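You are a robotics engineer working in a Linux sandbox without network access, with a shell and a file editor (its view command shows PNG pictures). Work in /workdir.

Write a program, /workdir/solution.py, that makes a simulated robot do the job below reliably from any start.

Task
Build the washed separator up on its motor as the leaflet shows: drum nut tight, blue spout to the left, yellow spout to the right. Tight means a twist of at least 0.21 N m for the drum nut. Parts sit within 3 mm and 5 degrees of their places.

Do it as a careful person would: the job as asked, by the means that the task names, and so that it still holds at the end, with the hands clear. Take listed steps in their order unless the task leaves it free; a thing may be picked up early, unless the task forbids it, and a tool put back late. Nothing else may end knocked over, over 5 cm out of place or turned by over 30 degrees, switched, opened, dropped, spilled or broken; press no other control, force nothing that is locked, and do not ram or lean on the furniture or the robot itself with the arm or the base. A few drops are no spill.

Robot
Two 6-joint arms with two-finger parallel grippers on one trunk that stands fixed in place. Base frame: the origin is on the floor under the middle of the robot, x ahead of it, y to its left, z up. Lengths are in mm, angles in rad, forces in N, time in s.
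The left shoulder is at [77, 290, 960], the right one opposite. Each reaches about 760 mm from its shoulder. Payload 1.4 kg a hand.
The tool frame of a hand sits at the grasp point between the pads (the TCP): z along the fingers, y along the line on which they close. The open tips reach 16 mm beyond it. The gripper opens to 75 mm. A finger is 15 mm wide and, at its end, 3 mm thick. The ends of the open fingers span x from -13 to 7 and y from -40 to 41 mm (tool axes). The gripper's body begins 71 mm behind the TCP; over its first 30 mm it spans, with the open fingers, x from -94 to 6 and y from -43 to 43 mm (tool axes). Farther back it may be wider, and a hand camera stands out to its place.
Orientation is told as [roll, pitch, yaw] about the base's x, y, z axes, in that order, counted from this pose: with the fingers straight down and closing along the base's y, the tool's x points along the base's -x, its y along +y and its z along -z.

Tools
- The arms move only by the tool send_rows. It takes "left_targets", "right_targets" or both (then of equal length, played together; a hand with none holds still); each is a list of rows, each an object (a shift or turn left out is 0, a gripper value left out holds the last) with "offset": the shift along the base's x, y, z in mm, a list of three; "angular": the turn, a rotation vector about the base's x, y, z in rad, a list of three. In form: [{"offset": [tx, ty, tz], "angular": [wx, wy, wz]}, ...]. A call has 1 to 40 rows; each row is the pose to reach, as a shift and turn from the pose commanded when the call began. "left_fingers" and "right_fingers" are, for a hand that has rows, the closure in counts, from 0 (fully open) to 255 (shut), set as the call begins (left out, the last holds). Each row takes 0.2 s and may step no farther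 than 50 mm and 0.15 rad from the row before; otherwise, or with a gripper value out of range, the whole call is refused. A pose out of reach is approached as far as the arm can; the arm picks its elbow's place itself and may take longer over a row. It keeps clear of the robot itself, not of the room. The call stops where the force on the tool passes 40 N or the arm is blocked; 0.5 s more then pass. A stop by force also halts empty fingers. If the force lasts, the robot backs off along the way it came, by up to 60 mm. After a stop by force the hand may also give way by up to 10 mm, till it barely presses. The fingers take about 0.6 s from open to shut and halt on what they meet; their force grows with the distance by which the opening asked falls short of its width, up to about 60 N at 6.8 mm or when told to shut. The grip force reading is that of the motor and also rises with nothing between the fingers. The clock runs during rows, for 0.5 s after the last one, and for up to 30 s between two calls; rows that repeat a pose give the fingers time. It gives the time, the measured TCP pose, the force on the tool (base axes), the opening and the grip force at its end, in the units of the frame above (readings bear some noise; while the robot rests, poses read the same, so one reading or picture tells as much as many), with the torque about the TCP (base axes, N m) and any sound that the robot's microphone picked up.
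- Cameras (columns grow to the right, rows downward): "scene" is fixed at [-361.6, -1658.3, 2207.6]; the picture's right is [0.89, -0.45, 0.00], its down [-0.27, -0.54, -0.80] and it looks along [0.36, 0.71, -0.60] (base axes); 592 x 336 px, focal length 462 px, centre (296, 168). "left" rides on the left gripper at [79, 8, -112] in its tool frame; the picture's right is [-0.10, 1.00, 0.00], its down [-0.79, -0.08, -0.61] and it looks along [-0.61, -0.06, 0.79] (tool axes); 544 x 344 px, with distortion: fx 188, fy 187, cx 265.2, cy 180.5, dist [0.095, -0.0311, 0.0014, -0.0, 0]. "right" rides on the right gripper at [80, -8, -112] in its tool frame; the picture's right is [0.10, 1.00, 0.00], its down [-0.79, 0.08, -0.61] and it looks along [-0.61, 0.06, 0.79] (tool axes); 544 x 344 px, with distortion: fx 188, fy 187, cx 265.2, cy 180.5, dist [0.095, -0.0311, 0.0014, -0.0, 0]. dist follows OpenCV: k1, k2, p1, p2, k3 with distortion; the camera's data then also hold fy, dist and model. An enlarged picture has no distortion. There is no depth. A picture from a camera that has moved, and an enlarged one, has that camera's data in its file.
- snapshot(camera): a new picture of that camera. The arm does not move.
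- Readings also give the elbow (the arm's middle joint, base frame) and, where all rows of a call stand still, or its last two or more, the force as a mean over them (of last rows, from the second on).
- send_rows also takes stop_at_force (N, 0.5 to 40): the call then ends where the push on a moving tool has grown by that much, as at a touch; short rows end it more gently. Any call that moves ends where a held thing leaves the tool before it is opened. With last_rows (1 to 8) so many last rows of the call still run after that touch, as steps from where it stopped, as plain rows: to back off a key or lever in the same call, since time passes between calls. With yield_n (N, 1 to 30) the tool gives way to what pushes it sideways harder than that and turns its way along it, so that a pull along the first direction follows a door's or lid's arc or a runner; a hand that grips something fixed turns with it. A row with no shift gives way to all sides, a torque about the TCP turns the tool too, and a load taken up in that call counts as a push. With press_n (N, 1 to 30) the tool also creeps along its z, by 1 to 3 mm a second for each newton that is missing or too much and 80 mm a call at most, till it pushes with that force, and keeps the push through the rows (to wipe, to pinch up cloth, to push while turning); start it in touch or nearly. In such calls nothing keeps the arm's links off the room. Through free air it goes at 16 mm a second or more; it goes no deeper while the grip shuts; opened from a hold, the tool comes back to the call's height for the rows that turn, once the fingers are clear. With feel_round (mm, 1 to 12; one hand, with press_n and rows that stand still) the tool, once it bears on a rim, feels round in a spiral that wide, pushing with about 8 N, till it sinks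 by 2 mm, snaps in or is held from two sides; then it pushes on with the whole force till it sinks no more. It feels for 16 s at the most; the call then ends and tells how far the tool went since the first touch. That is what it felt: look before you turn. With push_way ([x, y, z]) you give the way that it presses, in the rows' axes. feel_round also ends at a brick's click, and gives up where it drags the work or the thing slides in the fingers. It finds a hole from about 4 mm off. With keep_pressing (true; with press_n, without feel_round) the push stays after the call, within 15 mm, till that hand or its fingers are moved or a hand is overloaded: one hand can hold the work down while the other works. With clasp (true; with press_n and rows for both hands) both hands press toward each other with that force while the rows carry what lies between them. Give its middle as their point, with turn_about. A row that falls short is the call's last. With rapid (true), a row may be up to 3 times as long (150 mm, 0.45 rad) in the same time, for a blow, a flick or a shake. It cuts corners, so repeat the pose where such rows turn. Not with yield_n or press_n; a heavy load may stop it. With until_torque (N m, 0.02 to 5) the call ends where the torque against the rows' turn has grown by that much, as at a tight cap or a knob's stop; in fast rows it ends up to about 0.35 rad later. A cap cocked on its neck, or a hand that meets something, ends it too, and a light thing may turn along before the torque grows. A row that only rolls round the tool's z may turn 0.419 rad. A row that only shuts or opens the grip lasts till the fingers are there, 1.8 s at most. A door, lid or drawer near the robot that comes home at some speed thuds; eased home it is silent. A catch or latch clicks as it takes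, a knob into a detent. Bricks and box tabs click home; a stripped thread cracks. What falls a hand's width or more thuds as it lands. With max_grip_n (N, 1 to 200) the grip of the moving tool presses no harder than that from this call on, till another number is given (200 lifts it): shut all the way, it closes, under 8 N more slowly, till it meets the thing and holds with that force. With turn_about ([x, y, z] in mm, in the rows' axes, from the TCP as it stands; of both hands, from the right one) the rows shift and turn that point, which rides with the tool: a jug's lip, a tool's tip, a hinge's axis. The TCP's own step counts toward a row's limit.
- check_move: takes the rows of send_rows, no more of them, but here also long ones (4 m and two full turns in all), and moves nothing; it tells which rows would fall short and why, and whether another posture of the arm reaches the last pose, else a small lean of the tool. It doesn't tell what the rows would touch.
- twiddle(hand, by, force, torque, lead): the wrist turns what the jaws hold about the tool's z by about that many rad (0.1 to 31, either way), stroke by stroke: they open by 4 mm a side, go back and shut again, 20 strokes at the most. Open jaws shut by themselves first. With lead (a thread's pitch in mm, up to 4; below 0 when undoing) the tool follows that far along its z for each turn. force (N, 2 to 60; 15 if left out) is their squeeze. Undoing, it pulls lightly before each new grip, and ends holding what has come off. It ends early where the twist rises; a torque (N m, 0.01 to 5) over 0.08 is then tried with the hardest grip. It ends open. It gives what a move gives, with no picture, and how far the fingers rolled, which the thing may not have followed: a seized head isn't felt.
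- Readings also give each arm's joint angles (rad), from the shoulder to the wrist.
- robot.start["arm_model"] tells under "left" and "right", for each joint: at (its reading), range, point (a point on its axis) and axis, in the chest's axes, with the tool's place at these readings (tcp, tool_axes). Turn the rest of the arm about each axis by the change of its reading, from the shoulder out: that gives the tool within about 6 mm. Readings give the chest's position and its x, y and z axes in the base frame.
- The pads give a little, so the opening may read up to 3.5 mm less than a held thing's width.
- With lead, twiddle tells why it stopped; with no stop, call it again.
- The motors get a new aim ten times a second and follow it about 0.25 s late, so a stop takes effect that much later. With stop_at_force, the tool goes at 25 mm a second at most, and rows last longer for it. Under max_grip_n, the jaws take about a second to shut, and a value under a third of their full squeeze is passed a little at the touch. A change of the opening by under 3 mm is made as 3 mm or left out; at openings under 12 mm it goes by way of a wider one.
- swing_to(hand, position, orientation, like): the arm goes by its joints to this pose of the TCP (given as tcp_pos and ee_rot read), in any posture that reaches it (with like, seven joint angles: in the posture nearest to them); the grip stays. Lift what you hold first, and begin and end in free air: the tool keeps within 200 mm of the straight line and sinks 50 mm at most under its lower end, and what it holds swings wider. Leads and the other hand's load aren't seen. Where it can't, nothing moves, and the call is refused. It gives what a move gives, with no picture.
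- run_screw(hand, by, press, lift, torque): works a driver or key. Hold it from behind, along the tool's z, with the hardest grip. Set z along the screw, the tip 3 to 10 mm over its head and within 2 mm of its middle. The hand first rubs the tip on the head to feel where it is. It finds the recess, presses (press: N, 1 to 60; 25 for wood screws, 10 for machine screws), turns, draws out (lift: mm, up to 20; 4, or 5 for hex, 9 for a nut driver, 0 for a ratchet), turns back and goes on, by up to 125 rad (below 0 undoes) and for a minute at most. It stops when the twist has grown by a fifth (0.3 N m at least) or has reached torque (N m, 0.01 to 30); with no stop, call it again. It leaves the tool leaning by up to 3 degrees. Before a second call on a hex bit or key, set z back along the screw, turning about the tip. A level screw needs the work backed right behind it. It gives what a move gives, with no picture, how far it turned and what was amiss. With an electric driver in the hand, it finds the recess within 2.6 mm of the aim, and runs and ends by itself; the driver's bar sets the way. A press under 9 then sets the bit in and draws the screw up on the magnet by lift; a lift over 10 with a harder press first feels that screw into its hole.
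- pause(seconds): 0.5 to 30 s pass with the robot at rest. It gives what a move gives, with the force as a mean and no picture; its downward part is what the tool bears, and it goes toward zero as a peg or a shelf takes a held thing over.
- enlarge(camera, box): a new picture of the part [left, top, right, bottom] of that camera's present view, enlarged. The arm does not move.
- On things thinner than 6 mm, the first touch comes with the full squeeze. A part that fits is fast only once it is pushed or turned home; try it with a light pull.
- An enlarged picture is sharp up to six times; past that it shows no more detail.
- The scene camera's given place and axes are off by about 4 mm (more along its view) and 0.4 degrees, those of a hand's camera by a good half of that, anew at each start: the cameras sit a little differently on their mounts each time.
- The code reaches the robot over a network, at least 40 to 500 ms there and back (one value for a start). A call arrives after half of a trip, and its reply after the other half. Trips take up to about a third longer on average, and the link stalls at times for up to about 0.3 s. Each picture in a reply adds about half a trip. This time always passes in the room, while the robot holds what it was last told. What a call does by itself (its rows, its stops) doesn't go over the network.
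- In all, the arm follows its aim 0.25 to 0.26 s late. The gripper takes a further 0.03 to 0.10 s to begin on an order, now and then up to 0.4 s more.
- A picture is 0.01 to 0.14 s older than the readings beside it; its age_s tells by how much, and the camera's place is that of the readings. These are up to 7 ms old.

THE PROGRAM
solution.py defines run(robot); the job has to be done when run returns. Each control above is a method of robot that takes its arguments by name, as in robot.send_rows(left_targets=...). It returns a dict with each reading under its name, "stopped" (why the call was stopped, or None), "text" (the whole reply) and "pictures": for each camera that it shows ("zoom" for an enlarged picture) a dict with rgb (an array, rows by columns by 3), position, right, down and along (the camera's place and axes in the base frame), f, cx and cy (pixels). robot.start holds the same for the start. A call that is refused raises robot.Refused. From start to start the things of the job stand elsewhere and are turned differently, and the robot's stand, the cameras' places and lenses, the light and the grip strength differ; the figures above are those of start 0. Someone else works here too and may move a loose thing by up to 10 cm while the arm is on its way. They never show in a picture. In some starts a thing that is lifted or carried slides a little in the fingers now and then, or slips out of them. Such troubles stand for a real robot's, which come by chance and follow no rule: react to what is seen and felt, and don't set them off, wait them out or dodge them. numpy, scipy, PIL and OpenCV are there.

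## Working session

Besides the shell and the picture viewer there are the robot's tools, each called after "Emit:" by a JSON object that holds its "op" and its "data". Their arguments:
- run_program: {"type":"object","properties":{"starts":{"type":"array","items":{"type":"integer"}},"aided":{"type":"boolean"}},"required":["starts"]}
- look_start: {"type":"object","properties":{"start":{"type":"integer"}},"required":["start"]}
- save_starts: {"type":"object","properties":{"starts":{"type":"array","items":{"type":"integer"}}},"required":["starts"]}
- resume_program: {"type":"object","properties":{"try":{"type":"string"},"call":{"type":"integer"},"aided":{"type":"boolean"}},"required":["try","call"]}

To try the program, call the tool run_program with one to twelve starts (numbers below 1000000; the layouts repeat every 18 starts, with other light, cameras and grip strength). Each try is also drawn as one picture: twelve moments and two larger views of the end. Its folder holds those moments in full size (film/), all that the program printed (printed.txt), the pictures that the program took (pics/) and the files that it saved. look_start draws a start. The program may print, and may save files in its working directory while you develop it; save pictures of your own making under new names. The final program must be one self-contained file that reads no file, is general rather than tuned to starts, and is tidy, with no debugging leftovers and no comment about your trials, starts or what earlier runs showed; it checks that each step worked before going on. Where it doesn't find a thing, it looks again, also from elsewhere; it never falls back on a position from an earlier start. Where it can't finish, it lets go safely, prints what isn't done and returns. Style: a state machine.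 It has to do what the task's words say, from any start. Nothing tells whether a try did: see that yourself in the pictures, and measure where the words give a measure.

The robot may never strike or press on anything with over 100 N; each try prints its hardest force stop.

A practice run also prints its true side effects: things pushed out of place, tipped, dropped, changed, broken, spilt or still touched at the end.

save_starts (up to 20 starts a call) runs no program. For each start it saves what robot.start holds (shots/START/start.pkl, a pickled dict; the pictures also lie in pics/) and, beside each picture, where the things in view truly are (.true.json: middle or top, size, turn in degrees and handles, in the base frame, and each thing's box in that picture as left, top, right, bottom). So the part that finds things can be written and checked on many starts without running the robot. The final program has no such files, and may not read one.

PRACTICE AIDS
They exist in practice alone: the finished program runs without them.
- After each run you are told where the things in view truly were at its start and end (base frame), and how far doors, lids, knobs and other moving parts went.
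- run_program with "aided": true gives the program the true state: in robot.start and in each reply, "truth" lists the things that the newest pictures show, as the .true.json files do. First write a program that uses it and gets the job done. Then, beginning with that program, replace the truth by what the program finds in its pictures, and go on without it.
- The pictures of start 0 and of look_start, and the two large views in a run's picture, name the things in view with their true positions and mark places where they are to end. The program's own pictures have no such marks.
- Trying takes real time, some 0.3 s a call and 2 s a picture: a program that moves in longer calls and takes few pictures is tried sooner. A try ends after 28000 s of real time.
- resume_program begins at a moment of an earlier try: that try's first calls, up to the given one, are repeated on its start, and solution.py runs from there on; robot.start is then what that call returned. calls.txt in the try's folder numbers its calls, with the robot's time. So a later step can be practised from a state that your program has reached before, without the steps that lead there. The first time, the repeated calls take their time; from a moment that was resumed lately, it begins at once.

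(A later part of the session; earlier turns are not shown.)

```bash
cd /workdir; cat src/ba_parts.py; cat src/c_cal.py
```

```text
# ---------------------------------------------------------------- the separator's parts

class Grip:
    """How a part is held: the pads' point `pad` (x, z in hand axes) meets it at this height, on its axis
    or, with an offset, on its wall, which may flare. The jaws come with a gap on each side."""

    def __init__(self, height, width, gap, force, pad=(0, -9), offset=0.0, flare=0.0):
        self.height, self.width, self.force, self.offset, self.flare = height, width, force, offset, flare
        self.opening = width + 2 * gap
        self.pad = np.array([pad[0], 0., pad[1]])

    def attitude(self, yaw, pitch, side):
        return about(2, yaw) @ about(0, -side * self.flare) @ attitude(0, pitch)

    def hand_place(self, foot, rot, side):
        """The TCP for a hand with this attitude on an upright part with its foot there."""
        return foot + self.height * UP + side * self.offset * unit(rot[..., 1] * FLAT) - apply(rot, self.pad)


class Tube:
    """A spout's tube, which lies along its ring's x axis and is to point this way from the motor's front."""

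    def __init__(self, heading, root_height, tip_height):
        self.heading = heading
        self.spheres = np.linspace([64, 0, root_height, 11.5], [128, 0, tip_height, 9.5], 7)
        self.line = np.linspace(self.spheres[1, :3], self.spheres[-1, :3], 20)

    def turn_in(self, view, ring, others, reach=np.pi):
        """Where the view shows it to point, as a turn from the ring's x axis, or None if it is not seen."""
        angles, radii = np.arange(-reach, reach, 0.25 * DEG), self.line[:, 0]
        points = ring.pos + self.line @ inverse(about(2, angles)) @ ring.rot.T
        pixels = view.project(points)
        shown = view.at(view.hidden, pixels) == 0
        for other in (ring, *others):
            shown &= ~other.hides(points.reshape(-1, 3), view.eye).reshape(shown.shape)
        if reach < np.pi and shown[len(angles) // 2].sum() < 8:
            return None
        hits = view.at(view.coloured_like(ring), pixels) & shown
        middle = np.convolve(np.tile(hits.sum(1), 3), np.ones(31), 'same')[len(angles):2 * len(angles)].argmax()
        near = abs(wrap(angles - angles[middle])) < 0.25
        offsets = wrap(angles[near] - angles[middle])[:, None]
        width = hits[near].sum(0) * 0.25 * DEG * radii
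        whole = (width > 12) & (width < 45) & (shown[near] | (abs(offsets) > 15 / radii)).all(0)
        if whole.sum() < 4:
            return None
        return angles[middle] + np.median((offsets * hits[near]).sum(0)[whole] / hits[near].sum(0)[whole])


class Kind:
    """A sort of part. Heights are those of its foot over the table: rest where it is laid out,
    clear where it passes over what takes it, mouth where it begins to engage, seat when home.
    It is let go `drop` over its seat, and lifted by `lift` to get it free. play: how far it can lie off
    the middle of the ring that bears it. weight (N): given where it makes the arm sag."""

    def __init__(self, name, shape, grip, rest, clear, mouth, seat, drop=0.0, lift=25.0, tube=None, play=0.0, weight=0.0):
        self.name, self.shape, self.grip, self.tube, self.play, self.weight = name, shape, grip, tube, play, weight
        self.rest, self.clear, self.mouth, self.seat, self.drop, self.lift = rest, clear, mouth, seat, drop, lift

    def depth(self):
        """How far the fingertips go down beside it."""
        return self.shape.top - self.grip.height + 9


def spout_shape(colour, top):
    return Shape([(40, 0), (51, 0), (51, 6), (58, 6), (58, top), (51.9, top), (51.9, 7.4), (41, 7.4), (41, 15), (40, 15)],
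                 colour, [(58, top, 0, 1), (51.87, top, 0, 1), (58, 6, 0, .6)], [(58, 6, 58, top, .5)],
                 [(55, top), (58, top / 2 + 3), (51.8, top - 8)])


MOTOR = Kind('motor', Shape(
    [(0, 0), (76, 0), (76, 8.7), (67, 8.7), (58, 86), (58, 106), (51.9, 106), (51.9, 86), (13.7, 86), (13.7, 87.5),
     (5, 87.5), (5, 98), (3.7, 100), (0, 100)], 'pale',
    [(58, 106, 0, 1), (51.89, 106, 0, 1), (13.68, 87.57, 0, 1), (76.1, 0.7, 0, .5), (51.9, 85.9, 0, .3)],
    [(58, 88, 58, 106, 1)], [(55, 106), (35, 86), (58, 95), (71, 8.7)]), None, rest=0, clear=0, mouth=0, seat=0)
BASE = Kind('drum base', Shape(
    [(0, 0), (35, 0), (35, 17.5), (29.65, 17.5), (29.65, 19), (26.5, 19), (14.5, 32), (14.5, 33.7), (9, 33.7), (9, 81),
     (7.4, 83), (5.9, 83), (5.9, 45), (0, 45)], 'pale',
    [(35, 17.5, 1, 1), (29.65, 17.5, 0, .3), (14.48, 33.7, 0, .7), (5.86, 83, -1, 1.5), (7.44, 83, 0, .7)],
    [(9, 34, 9, 80, 1)], [(32.3, 17.5), (21, 25), (11.8, 33.7)]),
    Grip(60, 18, 10, 60), rest=0, clear=116, mouth=100, seat=87.5)
RING = Kind('rubber ring', Shape(
    [(31, 2), (32.5, 0.4), (34, 2), (32.5, 3.6)], 'black',
    [(32.35, 2, -1, 1, 2), (32.35, 2, 1, 1, -2)], patches=[(32.5, 4)]),
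    Grip(2, 4, 5, 12, (-1.5, -12), 32.5), rest=20, clear=180, mouth=125, seat=105, drop=12)
DISC = Kind('cone disc', Shape(
    [(27.7, 0), (29, 0), (14.6, 16.35), (9.7, 16.35), (9.7, 15.4), (14.1, 15.4)], 'pale',
    [(29, 0, 0, 1), (14.6, 16.35, 0, .6), (9.7, 16.35, 0, 1)], [(29, 0, 14.6, 16.35, 1)], [(22, 8), (12, 16.35)]),
    Grip(0.3, 58, 6, 20, (-1, -10.7)), rest=20, clear=179, mouth=155, seat=107, drop=14, lift=32)
DIVIDER = Kind('dividing disc', Shape(
    [(27.7, 0), (29, 0), (14.6, 16.35), (13.5, 16.35), (13.5, 26.7), (9.65, 26.7), (9.65, 15.4), (14.1, 15.4)], 'red',
    [(29, 0, 0, 1), (13.47, 26.7, 0, 1), (9.62, 26.7, 0, 1), (13.47, 16.3, 0, .5)], [(29, 0, 14.6, 16.35, 1)],
    [(22, 8), (11.6, 26.7)]),
    Grip(25, 27, 8, 30, (-1, -11)), rest=20, clear=179, mouth=155, seat=125, drop=2, lift=32)
COVER = Kind('drum cover', Shape(
    [(31, 0), (34.5, 0), (34.5, 19.5), (17.5, 38.75), (17.5, 48), (9.7, 48), (9.7, 39), (14, 39), (31, 19)], 'pale',
    [(34.5, 19.5, 1, 1), (17.5, 48, 1, 1), (9.7, 48, -1, 1), (17.5, 38.75, 0, .6)],
    [(34.5, 19.5, 17.5, 38.75, .7), (34.5, 1, 34.5, 19.5, .7), (17.5, 39, 17.5, 48, .7)], [(26, 29.2), (13.6, 48)]),
    Grip(47, 35, 8, 60, (-1, -11)), rest=0, clear=179, mouth=131.5, seat=109)
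NUT = Kind('drum nut', Shape(
    [(9.2, 0), (16, 0), (16, 10), (15, 11), (9.2, 11)], 'brass',
    [(15.45, 11, 1, 1), (9.33, 11, -1, 1.5)], patches=[(12.2, 11)], rough=0.55),
    Grip(9, 32, 8, 60, (-1, -11)), rest=0, clear=178, mouth=170.5, seat=157, drop=9)
SKIM_SPOUT = Kind('blue spout', spout_shape('blue', 34), Grip(27, 6, 7, 60, offset=55),
                  rest=0, clear=180, mouth=105, seat=99, tube=Tube(np.pi / 2, 18.2, 12.4), play=1.2)
CREAM_SPOUT = Kind('yellow spout', spout_shape('yellow', 50), Grip(43, 6, 7, 60, offset=55),
                   rest=0, clear=180, mouth=133, seat=126.5, tube=Tube(-np.pi / 2, 24.7, 11.8), play=1.2)
CHAMBER = Kind('float chamber', Shape(
    [(0, 0), (51, 0), (51, 6), (58, 6), (58, 10.2), (29.5, 10.2), (29.5, 43), (26.8, 43), (26.8, 11), (0, 11)], 'pale',
    [(58, 10.2, 0, 1), (29.53, 43, 0, 1), (26.79, 43, 0, 1), (58, 6, 0, .5)], [(29.5, 11, 29.5, 43, .3)],
    [(50, 10.2), (38, 10.2), (28.2, 43)]),
    Grip(30, 59, 8, 60), rest=0, clear=188, mouth=176.5, seat=170, play=1.2)
FLOAT = Kind('float', Shape(
    [(0, 0), (20.9, 0), (23.4, 2.7), (23.4, 7.6), (20.9, 10.1), (5.7, 10.1), (5.7, 20), (4.4, 21.3), (0, 21.3)], 'orange',
    [(20.93, 7.63, 0, 1, 2.67), (20.93, 2.67, 0, 1, 2.67), (5.87, 10.3, 0, .5), (4.37, 20, 0, 1, 1.5)],
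    [(23.6, 2.67, 23.6, 7.63, 1), (5.87, 10.3, 5.87, 20, 1)], [(19, 10.3), (12, 10.3)]),
    Grip(20, 12, 6, 25, (-1, -11)), rest=0, clear=224, mouth=213, seat=181, drop=6, play=2.5)
BOWL = Kind('milk bowl', Shape(
    [(7.4, 0), (26, 0), (26, 7), (48, 9), (58, 15), (68, 28), (76, 40), (80.5, 50), (83.5, 77), (85.4, 78), (84.7, 80.4),
     (81.4, 78), (78, 50), (73.5, 40), (66, 29), (56, 17), (46, 12), (10.8, 12), (10.8, 22), (7.4, 22)], 'pale',
    [(84.7, 80.4, 0, .7), (85.5, 78, 1, .4), (81.4, 78, 0, 1), (7.4, 22, -1, 1.5), (10.8, 22, 0, .7)],
    patches=[(83, 79.5), (20, 12.5), (36, 12.5)]),
    Grip(68, 3, 10, 60, offset=79, flare=8 * DEG), rest=0, clear=226, mouth=213, seat=205, play=1.2, weight=1.9)
PLUG = Kind('milk plug', Shape(
    [(0, 0), (3.8, 0), (5.6, 2), (5.6, 19.5), (4.15, 23.5), (4.15, 75.9), (9.4, 75.9), (10.4, 76.9), (10.4, 88.7),
     (9.4, 89.7), (0, 89.7)], 'green',
    [(9.4, 88.7, 0, 1, 1.2), (9.4, 76.9, 0, 1, 1.2), (3.8, 2, 0, .5, 2)],
    [(4.35, 25.5, 4.35, 75.7, 1), (10.6, 76.9, 10.6, 88.7, 1), (5.8, 3, 5.8, 19.5, 1)],
    [(6, 89.9), (10.6, 83), (4.35, 50)]),
    Grip(85, 22, 8, 30), rest=5, clear=240, mouth=227, seat=210, drop=2, lift=34, play=1.2)
RING_OUTLINE = Shape(RING.shape.profile, 'black', RING.shape.rims[:1], patches=RING.shape.patches)
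HELD_RING_SCALE = 0.985
HARDEST = 200
CENTRING_GRIP = Grip(0, 70, 2.5, 15, (-1, -10))
DRUM_GRIP = Grip(11, 69, 3, HARDEST, (-1, -10))
TURNING_GRIP = Grip(10.5, 32, 8, HARDEST, (-1, -11))
THREAD_LEAD = 1.5
DISC_PITCH = 3.0
LEAFLET = [BASE, RING] + 6 * [DISC] + [DIVIDER, COVER, NUT, SKIM_SPOUT, CREAM_SPOUT, CHAMBER, FLOAT, BOWL, PLUG]

# What the parts are laid out on, measured from their feet.
PEG = Shape([(0, -20), (58, -20), (58, -11), (13, -11), (9, 19.5), (0, 19.5)])
BOARD = Shape([(0, -20), (58, -20), (58, -11), (0, -11)])
STAND = Shape([(0, -5), (26, -5), (26, 19), (0, 19)])
BOARD_TOP = 9.0
SUPPORTS = {DISC: PEG, DIVIDER: PEG, RING: BOARD, PLUG: STAND}
RAILS = np.array([(x, y, -3, 3.5) for x in np.linspace(-36, 36, 13) for y in (-14, 14)])
LUG_EDGES = np.array([(x, side * y, z, 0, 1, 0) for side in (1, -1) for x, z in ((-12, 0), (12, 6))
                      for y in np.linspace(80, 94, 9)])


def lug_scores(view, motor, angles):
    """How well the motor's two lugs show for each turn of the motor."""
    facing = inverse(about(2, angles))
    shown = ~motor.hides(motor.pos + LUG_EDGES[:, :3], view.eye)
    edges = LUG_EDGES[shown]
    return shown.mean() * view.edge_share(motor.pos + edges[:, :3] @ facing, edges[:, 3:] @ facing, np.ones(len(edges)), 1)


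# ---------------------------------------------------------------- learning the arms' errors

class Posture:
    """An arm's read joint angles, with the state of the play in its gears (-1 to 1)."""

    def __init__(self, q, slack=0):
        self.q, self.slack, self.torques = q, slack, gravity_torques(q)


class Calibration:
    """Finds each arm's errors from all that its camera has seen of upright things."""
    TABLE_GUESS = (730.0, 20.0)
    WORK_POSE = np.array([340., 0., -160.])

    def __init__(self, feet, mounts):
        self.feet, self.mounts = feet, mounts
        self.scaled = {hand: np.zeros(len(SPREAD)) for hand in HANDS}
        self.table = self.TABLE_GUESS[0]
        self.landmarks = []
        self.sightings = {hand: [] for hand in HANDS}
        self.tips = {hand: [] for hand in HANDS}
        self.home = Posture(joints_for(self.WORK_POSE, LEVEL))

    def errors(self, hand):
        return USUAL + SPREAD * self.scaled[hand]

    def mount(self, hand, errors=None):
        """The camera's place and axes in hand axes."""
        errors = self.errors(hand) if errors is None else errors
        eye, axes = self.mounts[hand]
        return eye + errors[..., CAMERA_SHIFT], axes @ turn(errors[..., CAMERA_TURN])

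    def hand_pose(self, hand, posture, errors=None):
        errors = self.errors(hand) if errors is None else errors
        pos, rot = true_pose(errors, posture.q, posture.torques, posture.slack)
        return pos + self.feet[hand], rot

    def camera_pose(self, hand, posture, errors=None):
        pos, rot = self.hand_pose(hand, posture, errors)
        eye, axes = self.mount(hand, errors)
        return pos + apply(rot, eye), rot @ axes

    def joints(self, hand, pos, rot, slack=0):
        """The joint readings at which the hand truly has this pose."""
        errors = self.errors(hand)
        back = turn(-errors[FOOT_TILT])
        q = joints_for(apply(back, pos - self.feet[hand] - errors[FOOT_SHIFT]), back @ rot)
        return q - joint_errors(errors, gravity_torques(q - errors[ZERO]), slack)

    def new_landmark(self, pos):
        self.landmarks.append(np.array(pos[:2]))
        return len(self.landmarks) - 1

    def add(self, hand, view, fit, landmark, height):
        """Takes in a fit of an upright thing that stands so high over the table."""
        ray = fit.pos - view.eye
        noise = fit.covariance + np.diag([.5, .5, .5, .2 * DEG, .2 * DEG]) ** 2
        noise[:3, :3] += np.outer(ray, ray) * 0.004 ** 2
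        self.sightings[hand].append((
            view.posture.q, view.posture.slack, view.axes, fit.measured.pos - view.eye,
            fit.measured.rot[:, 2], np.linalg.inv(np.linalg.cholesky(noise)), landmark, height))

    def place(self, landmark, height):
        return np.r_[self.landmarks[landmark], self.table + height]

    def misfits(self, hand, scaled, sightings, places):
        """Weighted misfits of the sightings for each row of scaled errors, and their slopes by place."""
        q, slack, axes_then, offset, axis, whiten = sightings
        eye, axes = self.camera_pose(hand, Posture(q, slack), (USUAL + SPREAD * scaled)[:, None])
        back = axes_then @ inverse(axes)
        miss = np.concatenate([apply(back, places - eye) - offset, np.cross(axis, back[..., 2])[..., :2]], -1)
        return apply(whiten, miss), whiten[..., :3] @ back[0]

    def side_misfits(self, hand, scaled):
        """Misfits of the fingertips' images, and of a TCP that is read nearly right at work."""
        errors = USUAL + SPREAD * scaled
        rows = [(self.hand_pose(hand, self.home, errors)[0] - self.feet[hand] - self.WORK_POSE) / 2.5]
        eye, axes = self.mount(hand, errors)
        for point, ray in self.tips[hand]:
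            seen = apply(inverse(axes), point - eye)
            rows.append((seen[:, :2] - ray * seen[:, 2:]) / 0.3)
        return np.hstack(rows)

    def solve(self, rounds=2):
        n = len(SPREAD)
        size = 2 * n + 1 + 2 * len(self.landmarks)
        for _ in range(rounds):
            normal = np.diag(np.r_[np.ones(2 * n), self.TABLE_GUESS[1] ** -2, np.full(size - 2 * n - 1, 1e-5)])
            pull = np.zeros(size)
            pull[2 * n] = (self.TABLE_GUESS[0] - self.table) / self.TABLE_GUESS[1] ** 2
            for k, hand in enumerate(HANDS):
                own = slice(k * n, (k + 1) * n)
                trial = self.scaled[hand] + 1e-3 * np.eye(n + 1, n, -1)
                side = self.side_misfits(hand, trial)
                slope = (side[1:] - side[0]) / 1e-3
                normal[own, own] += slope @ slope.T
                pull[own] -= slope @ side[0] + self.scaled[hand]
                if not self.sightings[hand]:
                    continue
                data = [np.array(column) for column in zip(*self.sightings[hand])]
                marks, heights = data[-2:]
                places = np.c_[np.array(self.landmarks)[marks], self.table + heights]
                miss, by_place = self.misfits(hand, trial, data[:-2], places)
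                slope = np.zeros((len(marks), 5, size))
                slope[..., own] = np.moveaxis(miss[1:] - miss[0], 0, -1) / 1e-3
                slope[..., 2 * n] = by_place[..., 2]
                for axis in (0, 1):
                    slope[np.arange(len(marks)), :, 2 * n + 1 + 2 * marks + axis] = by_place[..., axis]
                trust = np.repeat(1 / np.sqrt(1 + norm(miss[0]) ** 2 / 12), 5)
                slope = slope.reshape(-1, size)
                normal += slope.T @ (slope * trust[:, None])
                pull -= slope.T @ (trust * miss[0].ravel())
            step = np.linalg.solve(normal, pull)
            for k, hand in enumerate(HANDS):
                self.scaled[hand] = self.scaled[hand] + step[k * n:(k + 1) * n]
            self.table += step[2 * n]
            self.landmarks = [p + d for p, d in zip(self.landmarks, step[2 * n + 1:].reshape(-1, 2))]
```

```bash
cd /workdir; cat src/b_vis.py; cat ax2.py
```

```text
# ---------------------------------------------------------------- round parts and how they look

# Hue and its tolerance in degrees, then the ranges of saturation and of brightness.
COLOURS = {'red': (3, 11, 0.6, 1, 0.1, 1), 'orange': (23, 12, 0.52, 1, 0.2, 1), 'yellow': (45, 14, 0.56, 1, 0.15, 1),
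           'green': (128, 25, 0.45, 1, 0.08, 1), 'blue': (215, 18, 0.48, 1, 0.07, 1),
           'brass': (38, 16, 0.3, 0.9, 0.18, 1), 'pale': (0, 180, 0, 0.42, 0.25, 1), 'black': (0, 180, 0, 1, 0, 0.24)}


class Shape:
    """A solid of revolution standing on z = 0.

    profile: its (r, z) outline. rims: circles that show as edges, (r, z, side, weight), where
    side 1 means brighter inside the circle and -1 outside; a fifth number is the radius of a bead
    along the circle, whose outer (or, below 0, inner) contour shows. flanks: (r, z, r, z, weight) cones
    whose contour shows. patches: (r, z) circles that have the part's colour. rough: how far its
    true edges stray from these.
    """
    CELL = 0.25
    BORDER = 45

    def __init__(self, profile, colour=None, rims=(), flanks=(), patches=(), rough=0.2):
        self.colour, self.rough = colour, rough
        self.profile = np.array(profile, float)
        self.rims = np.array([(*rim, 0)[:5] for rim in rims], float)
        self.flanks = np.array(flanks, float).reshape(-1, 5)
        self.patches = np.array(patches, float).reshape(-1, 2)
        self.radius, self.top = self.profile.max(0)
        self.bottom = self.profile[:, 1].min()
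        self.corner = np.array([0, self.bottom - self.BORDER])
        size = (np.array([self.radius, self.top]) + self.BORDER - self.corner) / self.CELL
        air = np.ones(size[::-1].astype(int), np.uint8)
        cv2.fillPoly(air, [np.rint((self.profile - self.corner) / self.CELL).astype(np.int32)], 0)
        self.distances = cv2.distanceTransform(air, cv2.DIST_L2, 5) * self.CELL

    def distance(self, points):
        """How far the points are from the solid: 0 inside it."""
        row = np.rint((points[..., 2] - self.corner[1]) / self.CELL).astype(int)
        col = np.rint(np.hypot(points[..., 0], points[..., 1]) / self.CELL).astype(int)
        rows, cols = self.distances.shape
        i, j = np.clip(row, 0, rows - 1), np.minimum(col, cols - 1)
        return self.distances[i, j] + self.CELL * np.maximum(abs(row - i), col - j)

    def hides(self, points, eye):
        """Which points this solid hides from the eye (both in its own frame)."""
        ray = unit(eye - points)
        a = norm(ray[:, :2]) ** 2 + 1e-9
        b = (points[:, :2] * ray[:, :2]).sum(1)
        root = np.sqrt(np.maximum(b * b - a * (norm(points[:, :2]) ** 2 - self.radius ** 2), 0))
        rise = np.where(abs(ray[:, 2]) < 1e-6, 1e-6, ray[:, 2])
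        slab = (np.array([[self.bottom], [self.top]]) - points[:, 2]) / rise
        near = np.maximum(np.maximum((-b - root) / a, slab.min(0)), 1.5)
        far = np.minimum(np.minimum((root - b) / a, slab.max(0)), norm(eye - points))
        hidden = np.zeros(len(points), bool)
        k = far > near
        if not k.any():
            return hidden
        depth = near[k, None] + (far - near)[k, None] * np.linspace(0, 1, 70)
        hidden[k] = (self.distance(points[k, None] + depth[..., None] * ray[k, None]) == 0).any(1)
        return hidden

    def edges(self, eye, gap):
        """Points of the edges that the eye sees: rows of point, tangent, side and weight."""
        rows = []
        for r, z, side, weight, bead in self.rims:
            a = np.linspace(0, 2 * np.pi, int(np.clip(2 * np.pi * r / gap, 12, 170)), endpoint=False)
            c, s, one = np.cos(a), np.sin(a), np.ones(len(a))
            points, tangents = np.c_[r * c, r * s, z * one], np.c_[-s, c, 0 * one]
            points += bead * unit(np.cross(tangents, eye - points))
            rows.append(np.c_[points, tangents, side * one, weight * one])
        for r1, z1, r2, z2, weight in self.flanks:
            k = (r1 + (r2 - r1) * (eye[2] - z1) / (z2 - z1)) / (norm(eye[:2]) + 1e-6)
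            for a in bearing(eye) + np.arccos(k) * np.array([1, -1]) if abs(k) < 0.9 else ():
                low, high = apply(about(2, a), [[r1, 0, z1], [r2, 0, z2]])
                t = np.linspace(0.1, 0.9, int(np.clip(norm(high - low) / gap, 2, 50)))[:, None]
                rows.append(np.c_[low + t * (high - low), unit(high - low) + 0 * t, 0 * t, weight + 0 * t])
        rows = np.vstack(rows)
        level = abs(rows[:, 5:6]) < 1e-6
        lifted = rows[:, :3] + np.where(level, 0, 0.6) * unit(rows[:, :3] * FLAT)
        return rows[~self.hides(lifted, eye)]

    def skin(self, eye):
        """Points of the coloured patches that the eye sees."""
        a = np.linspace(0, 2 * np.pi, 14, endpoint=False)
        points = np.vstack([np.c_[r * np.cos(a), r * np.sin(a), z + 0 * a] for r, z in self.patches])
        return points[~self.hides(points, eye)]


class Body:
    """A shape at a place."""

    def __init__(self, shape, pos, rot=LEVEL):
        self.shape, self.pos, self.rot = shape, np.array(pos, float), rot

    def local(self, points):
        return (points - self.pos) @ self.rot

    def point(self, height):
        return self.pos + height * self.rot[:, 2]

    def hides(self, points, eye):
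        return self.shape.hides(self.local(points), self.local(eye))


class Stack:
    """Upright bodies on one axis, as one shape that stands where the first does."""

    def __init__(self, bodies):
        self.bodies = [Body(body.shape, body.pos - bodies[0].pos) for body in bodies]
        self.colour, self.skin, self.rough = bodies[0].shape.colour, bodies[0].shape.skin, 0.6

    def edges(self, eye, gap):
        rows = []
        for body in self.bodies:
            own = body.shape.edges(body.local(eye), gap)
            own[:, :3] += body.pos
            for other in self.bodies:
                own = own if other is body else own[~other.hides(own[:, :3], eye)]
            rows.append(own)
        return np.vstack(rows)


def mirrored(points, gap):
    return [(np.array(points, float) + [0, gap / 2, 0]) * [1, side, 1] for side in (1, -1)]


# Convex pieces of a finger (from its pad outward) and of the gripper's body, in hand axes.
FINGER_TIP = [(-7, 0, -16), (-7, 3, -16), (6, 0, -16), (6, 2, -16), (13.5, 0, -6), (26, 0, 12),
              (26, 3, 12), (-7, 6.5, 12), (-7, 0, 12)]
FINGER_ROOT = [(26, 0, 12), (26, 3, 12), (-7, 6.5, 12), (-7, 0, 12), (-7, 23.5, 47), (-7, 25, 68),
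               (-7, 0, 68), (60, 0, 64), (60, 16, 64)]
PALM = [(x, y, z) for x in (-6, 70) for y in (-44, 44) for z in (64, 100)]
FINGER_POINT = np.array([-6., 1.7, -15.5])


class View:
    """A picture with its camera's place."""

    def __init__(self, picture, eye=None, axes=None):
        self.rgb = np.asarray(picture['rgb'])
        self.image = cv2.GaussianBlur(self.rgb.astype(np.float32), (0, 0), 0.7)
        self.size = np.array(self.rgb.shape[1::-1])
        self.focal = np.array([picture['f'], picture.get('fy', picture['f'])], float)
        self.centre = np.array([picture['cx'], picture['cy']]) - 0.5
        self.distortion = picture.get('dist')
        self.eye, self.axes = camera_place(picture) if eye is None else (eye, axes)
        self.hidden = np.zeros(self.rgb.shape[:2], np.uint8)
        self.hidden[[0, 1, -2, -1]] = self.hidden[:, [0, 1, -2, -1]] = 1
        self.maps = {}

    def project(self, points):
        c = (points - self.eye) @ self.axes
        n = c[..., :2] / np.maximum(c[..., 2:], 1.0)
        if self.distortion is not None:
            k1, k2, p1, p2 = self.distortion[:4]
            x, y = n[..., 0], n[..., 1]
            r = np.minimum(x * x + y * y, 3.2)
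            gain = 1 + k1 * r + k2 * r * r
            n = np.stack([x * gain + 2 * p1 * x * y + p2 * (r + 2 * x * x),
                          y * gain + p1 * (r + 2 * y * y) + 2 * p2 * x * y], -1)
        return n * self.focal + self.centre

    def pixel_size(self, point):
        return max((point - self.eye) @ self.axes[:, 2], 40.0) / self.focal[0]

    def at(self, image, pixels):
        """The image's values at the nearest pixels."""
        p = np.clip(pixels + 0.5, 0, self.size - 1).astype(int)
        return image[p[..., 1], p[..., 0]]

    def sees(self, points):
        return self.at(self.hidden, self.project(points)) == 0

    def hide(self, solids, margin):
        """Marks what the convex solids cover, with a margin in pixels."""
        mask = np.zeros_like(self.hidden)
        for points in solids:
            pixels = np.rint(np.clip(self.project(points), -4000, 4000)).astype(np.int32)
            cv2.fillConvexPoly(mask, cv2.convexHull(pixels), 1)
        self.hidden |= cv2.dilate(mask, np.ones((2 * margin + 1,) * 2, np.uint8))

    def coloured(self, colour):
        if colour not in self.maps:
            hue, tolerance, *ranges = COLOURS[colour]
            h, s, v = cv2.split(cv2.cvtColor(self.image / 255, cv2.COLOR_RGB2HSV))
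            self.maps[colour] = ((abs((h - hue + 180) % 360 - 180) <= tolerance) & (self.hidden == 0)
                                 & (s >= ranges[0]) & (s <= ranges[1]) & (v >= ranges[2]) & (v <= ranges[3]))
        return self.maps[colour]

    def coloured_like(self, body):
        """What has the body's colour, and nearly the hue that the body shows in this picture."""
        mask = self.coloured(body.shape.colour)
        hue = cv2.cvtColor(self.image / 255, cv2.COLOR_RGB2HSV)[..., 0]
        pixels = self.project(body.pos + body.shape.skin(body.local(self.eye)) @ body.rot.T)
        own = self.at(hue, pixels)[self.at(mask, pixels)]
        if len(own) < 5:
            return mask
        low, high = np.percentile(own, (25, 75))
        return mask & (hue > low - 6) & (hue < high + 8)

    def colour_share(self, colour, points):
        """The share of the shown points (last axis) that have the colour."""
        pixels = self.project(points)
        shown = (self.at(self.hidden, pixels) == 0).sum(-1)
        return self.at(self.coloured(colour), pixels).sum(-1) / np.maximum(shown, 0.4 * points.shape[-2] + 0.1)

    def edge_share(self, points, tangents, weights, blur):
        """How well lines through the points (last axis) lie on the picture's edges, 0 to 1."""
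        pixels = self.project(points)
        angle = 2 * bearing(self.project(points + 0.1 * tangents) - pixels)
        field = self.at(self.edge_map(blur), pixels)
        shown = (self.at(self.hidden, pixels) == 0) @ weights
        return (-(field[..., 0] * np.cos(angle) + field[..., 1] * np.sin(angle)) @ weights
                / np.maximum(shown, 0.6 * weights.sum() + 1e-6))

    def edge_map(self, blur):
        """Edge strength times the cosine and sine of twice the edge's angle."""
        if blur not in self.maps:
            gx, gy = (cv2.Sobel(self.image, cv2.CV_32F, *d) / 4 for d in ((1, 0), (0, 1)))
            xx, xy, yy = (gx * gx).sum(2), (gx * gy).sum(2), (gy * gy).sum(2)
            strength = np.sqrt(xx + yy) / (self.image.mean(2) + 30)
            gain = strength / (strength + 0.25) / (xx + yy + 1e-3) * (self.hidden == 0)
            self.maps[blur] = cv2.GaussianBlur(np.dstack([(xx - yy) * gain, 2 * xy * gain]), (0, 0), blur)
        return self.maps[blur]

    def nearest_edges(self, pixels, normals, sides, spread):
        """How far along each normal the likeliest edge lies, and how clear it is (0 to 1)."""
        t = np.arange(-int(2.5 * spread) - 2, int(2.5 * spread) + 2.1, 0.5)
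        line = pixels[:, None] + t[:, None] * normals[:, None]
        along = 1.5 * normals[:, None, ::-1] * [1, -1]
        colours = sum(cv2.remap(self.image, (line + k * along).astype(np.float32), None, cv2.INTER_LINEAR,
                                borderMode=cv2.BORDER_REPLICATE) for k in (-1, 0, 1)) / 3
        step = colours[:, 4:] - colours[:, :-4]
        size = norm(step)
        contrast = (size / (colours[:, 2:-2].mean(2) + 30))[:, 1:-1]
        trust = np.where(step.sum(2)[:, 1:-1] * sides[:, None] > 0, 0.3, 1.0)
        peak = (size[:, 1:-1] >= size[:, :-2]) & (size[:, 1:-1] > size[:, 2:]) & (contrast > 0.06)
        merit = peak * trust * contrast / (contrast + 0.25) * np.exp(-0.5 * (t[3:-3] / spread) ** 2)
        n, k = np.arange(len(pixels)), merit.argmax(1)
        a, b, c = size[n, k], size[n, k + 1], size[n, k + 2]
        offset = t[k + 3] + 0.25 * (a - c) / np.minimum(a - 2 * b + c, -1e-6)
        return offset, peak[n, k] * trust[n, k] * contrast[n, k] / (contrast[n, k] + 0.12)


def camera_place(picture):
    axes = np.array([picture['right'], picture['down'], picture['along']], float).T
    return np.array(picture['position'], float), Rotation.from_matrix(axes).as_matrix()


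def visible_edges(view, body, others, gap):
    """The body's edge rows (own frame) that no other body hides, a gap of pixels apart."""
    rows = body.shape.edges(body.local(view.eye), gap * view.pixel_size(body.pos))
    for other in others:
        rows = rows[~other.hides(body.pos + rows[:, :3] @ body.rot.T, view.eye)]
    return rows


def pixels_and_normals(view, body, rows):
    points = body.pos + rows[:, :3] @ body.rot.T
    pixels = view.project(points)
    tangents = unit(view.project(points + 0.1 * rows[:, 3:6] @ body.rot.T) - pixels)
    return points, pixels, tangents[:, ::-1] * [-1, 1]


class Fit(Body):
    """A body drawn onto the edges of a picture, starting from a guess.

    leeway: how far the guess may be off, in x, y, z and in lean. support and colour: the shares
    of its edges and of its skin that the picture bears out.
    The measurement and its covariance are those of the picture alone.
    """

    def __init__(self, view, guess, leeway, others=(), spread=4.0, shift=(0, 0, 0)):
        super().__init__(guess.shape, guess.pos + shift, guess.rot)
        prior = np.diag(1 / np.r_[leeway, leeway[3]] ** 2)
        moved = np.r_[shift, 0., 0.]
        self.support = self.count = self.colour = 0.0
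        self.measured, self.covariance = guess, np.diag([1e4, 1e4, 1e4, 1, 1])
        blur = max(1.0, self.shape.rough / view.pixel_size(self.pos))
        for k, width in enumerate(np.geomspace(max(spread, blur), blur, 7)):
            if k % 3 == 0:
                rows = visible_edges(view, self, others, 4)
            points, pixels, normals = pixels_and_normals(view, self, rows)
            weight = rows[:, 7] * (view.at(view.hidden, pixels) == 0)
            if weight.sum() < 8:
                return
            outward = view.project(points + 0.1 * unit(rows[:, :3] * FLAT) @ self.rot.T) - pixels
            offset, clear = view.nearest_edges(
                pixels, normals, rows[:, 6] * np.sign((outward * normals).sum(1)), width)
            motions = [*np.eye(3), *(np.cross(axis, points - self.pos) for axis in np.eye(3)[:2])]
            slope = np.stack([((view.project(points + 1e-3 * m) - pixels) * normals).sum(1) / 1e-3
                              for m in motions], 1)
            step = np.zeros(5)
            for _ in range(4):
                pull = weight * clear / (1 + ((offset - slope @ step) / (0.6 * width)) ** 2) / width ** 2
                information = slope.T @ (slope * pull[:, None])
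                step = np.linalg.solve(information + prior, slope.T @ (pull * offset) - prior @ moved)
            moved += step
            self.pos, self.rot = self.pos + step[:3], turn(np.r_[step[3:], 0]) @ self.rot
        miss = offset - slope @ step
        self.count = weight.sum()
        self.support = (weight * (clear > 0.25) * (abs(miss) < blur)).sum() / self.count
        skin = self.pos + self.shape.skin(self.local(view.eye)) @ self.rot.T
        for other in others:
            skin = skin[~other.hides(skin, view.eye)]
        self.colour = view.colour_share(self.shape.colour, skin)
        self.covariance = np.linalg.inv(information + np.diag(1 / np.array([40, 40, 40, .2, .2]) ** 2))
        free = self.covariance @ (slope.T @ (pull * miss))
        self.measured = Body(self.shape, self.pos + free[:3], turn(np.r_[free[3:], 0]) @ self.rot)


def grid(reach, step):
    """Shifts that fill the box of the given half sides."""
    axes = [np.arange(-int(r / s), int(r / s) + 1) * s for r, s in zip(reach, np.broadcast_to(step, 3))]
    return np.stack(np.meshgrid(*axes), -1).reshape(-1, 3)


def peaks(places, scores, apart, count):
    """The indices of the best places that lie apart from each other."""
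    chosen, scores = [], scores.copy()
    while len(chosen) < count and np.isfinite(scores).any():
        chosen.append(scores.argmax())
        scores[norm(places - places[chosen[-1]]) < apart] = -np.inf
    return chosen


def match(view, guess, leeway, others=()):
    """Seeks the body round the guess and fits it; the best of a few beginnings wins."""
    leeway = np.array(leeway, float)
    pixel = view.pixel_size(guess.pos)
    along = unit(guess.pos - view.eye)
    across = unit(np.cross(along, view.axes[:, 1]))
    frame = np.array([across, np.cross(along, across)])
    reach = 2.5 * norm(frame * leeway[:3])
    step = max(1.5 * pixel, reach.max() / 14)
    shifts = grid([*reach, 0], step)[:, :2] @ frame
    slack = 1 / norm(along / leeway[:3])
    shifts -= np.outer((shifts / leeway[:3] ** 2) @ along * slack ** 2, along)
    depths = grid([0, 0, 2.5 * slack], 0.035 * norm(guess.pos - view.eye))[:, 2]
    shifts = (shifts + depths[:, None, None] * along).reshape(-1, 3)
    rows = visible_edges(view, guess, others, 4)
    rows = rows[::len(rows) // 140 + 1]
    scores = view.edge_share(guess.pos + shifts[:, None] + rows[:, :3] @ guess.rot.T, rows[:, 3:6] @ guess.rot.T,
                             rows[:, 7], round(step / pixel / 2 + 0.5))
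    scores *= np.exp(-0.03 * norm(shifts / leeway[:3]) ** 2)
    fits = [Fit(view, guess, leeway, others, max(3.0, 1.2 * step / pixel), shifts[k])
            for k in peaks(shifts, scores, 2.5 * step, 4) if scores[k] >= 0.65 * scores.max()]
    return max(fits or [Fit(view, guess, leeway, others)], key=lambda fit: fit.support)


def match_held(view, guess, pivot):
    """Fits a part in the hand. Where it has slid in the pads or swung about them, it is sought
    among random moves, which are drawn ever closer round the best so far."""
    fits = [match(view, guess, (2.5, 2.5, 2.5, 0.06))]
    if fits[0].support < 0.8:
        rows = visible_edges(view, guess, (), 4)
        rows = rows[::len(rows) // 100 + 1]
        points, tangents = guess.pos - pivot + rows[:, :3] @ guess.rot.T, rows[:, 3:6] @ guess.rot.T
        spread, moves, random = np.repeat([5, 0.1], 3), np.zeros((1, 6)), np.random.default_rng(0)
        for scale, count in ((1, 40), (0.4, 20), (0.16, 6)):
            moves = (moves[:, None] + scale * spread * random.normal(size=(len(moves), 6000 // len(moves), 6))).reshape(-1, 6)
            turns = inverse(turn(moves[:, 3:]))
            blur = round(2 * scale / view.pixel_size(guess.pos) + 0.7)
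            scores = view.edge_share(pivot + moves[:, None, :3] + points @ turns, tangents @ turns, rows[:, 7], blur)
            moves = moves[peaks(moves / spread, scores * np.exp(-0.015 * norm(moves / spread) ** 2), 0.8, count)]
        fits += [Fit(view, Body(guess.shape, pivot + move[:3] + turn(move[3:]) @ (guess.pos - pivot),
                                turn(move[3:]) @ guess.rot), (3, 3, 3, 0.06), (), 5) for move in moves]
    sight = unit(guess.pos - view.eye)
    fit = max(fits, key=lambda fit: fit.support + 0.08 * (fit is fits[0]) - 0.025 * abs((fit.pos - fits[0].pos) @ sight))
    fit.rot = swing(guess.rot[:, 2], fit.rot[:, 2]) @ guess.rot
    return fit


def seek(view, shape, places, count):
    """The likeliest of the places for an upright body of this shape, each with its score."""
    places = places[view.sees(places + shape.top / 2 * UP)]
    ray = view.eye - places
    bands = np.rint(np.arctan2(ray[:, 2], norm(ray * FLAT)) / 0.2)
    scores = np.zeros(len(places))
    for band in np.unique(bands):
        k = np.flatnonzero(bands == band)
        distance = np.median(norm(ray[k]))
        eye = distance * np.array([np.cos(0.2 * band), 0, np.sin(0.2 * band)])
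        facing = inverse(about(2, bearing(ray[k])))
        share = view.colour_share(shape.colour, places[k, None] + shape.skin(eye) @ facing)
        k, facing, share = k[share > 0.4], facing[share > 0.4], share[share > 0.4]
        rows = shape.edges(eye, 3 * distance / view.focal[0])
        rows = rows[::len(rows) // 90 + 1]
        scores[k] = share * view.edge_share(places[k, None] + rows[:, :3] @ facing, rows[:, 3:6] @ facing,
                                            rows[:, 7], 1)
    return [(scores[k], places[k]) for k in peaks(places, scores, 0.9 * shape.radius, count) if scores[k] > 0.06]
exec(open('/workdir/lib.py').read())
import re,collections
def scaled(sh,k):
    r=sh.rims.copy(); f=sh.flanks.copy(); r[:,0]=(r[:,0]+r[:,4])*k-r[:,4]; f[:,[0,2]]*=k
    return Shape(sh.profile*[k,1],sh.colour,r,f,sh.patches)
SC={'float':(1,.993,.986),'milk plug':(1,1.01,1.02)}
SH={n:{k:scaled(kind.shape,k) for k in SC.get(n,(1,))} for kind in LEAFLET for n in [kind.name]}
res=collections.defaultdict(list)
for d in sorted(glob.glob('/workdir/runs/03[34]_*')):
    L=open(d+'/log.txt').read().split('\n')
    base=[re.search(r'true \[(.*?)\]',l).group(1) for l in L if '== choose drum base' in l]
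    ax=np.round(np.array(base[-1].split(','),float)/5)*5
    for i,l in enumerate(L):
        m=re.search(r'== (check|insert) (blue spout|yellow spout|float chamber|float|milk bowl|milk plug) believed .*?true \[(.*?)\] z\[(.*?)\].*yaw (\S+)',l)
        if not m: continue
        st,name=m[1],m[2]; t=np.array(m[3].split(','),float); n=int(l.split()[0][1:])
        if 'spout' in name: t=t-39.2*np.array([np.cos(float(m[5])*DEG),np.sin(float(m[5])*DEG),0])
        z=np.array(m[4].split(','),float).mean()-730
        t=(t-ax)*FLAT
        if norm(t)>12 or abs(float(m[5]))<0 : continue
        n2=n
        if st=='check':
            k=next((k for k in range(i,len(L)) if '   sits' in L[k] or 'TROUBLE' in L[k] or '== choose' in L[k]))
            n2=int([x for x in L[i:k] if 'fit STACK' in x][-1].split()[0][1:]) if any('fit STACK' in x for x in L[i:k]) else None
        try: j=undump(f'{d}/s/{n:04d}_{st}_{name.split()[-1]}.pkl'); v,fits=undump(f'{d}/v/{n2:04d}.pkl')
        except Exception: continue
        f,g,lw,oth=fits[0]; mo=j.scene.motor.body
        ray=unit((f.pos-v.eye)*FLAT); R=np.array([ray,[-ray[1],ray[0],0],UP]); h=j.part.kind.shape.top/2
        for k,sh in SH[name].items():
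            q=match(v,Body(sh,g.pos,g.rot),lw,oth)
            res[name,st,k].append(np.r_[R@(q.point(h)-mo.pos-t-z*UP),q.support])
            if st=='check':
                q=match(v,Body(sh,mo.point(j.part.seat)),(2,2,.7,.004),oth)
                res[name,'tight',k].append(np.r_[R@(q.point(h)-mo.pos-t-z*UP),q.support])
for k,r in sorted(res.items()): r=np.array(r); print(k,len(r),'mean',r.mean(0),'sd',r.std(0)[:3],'max',abs(r[:,:2]).max(0),'minsup',r[:,3].min().round(2))
```

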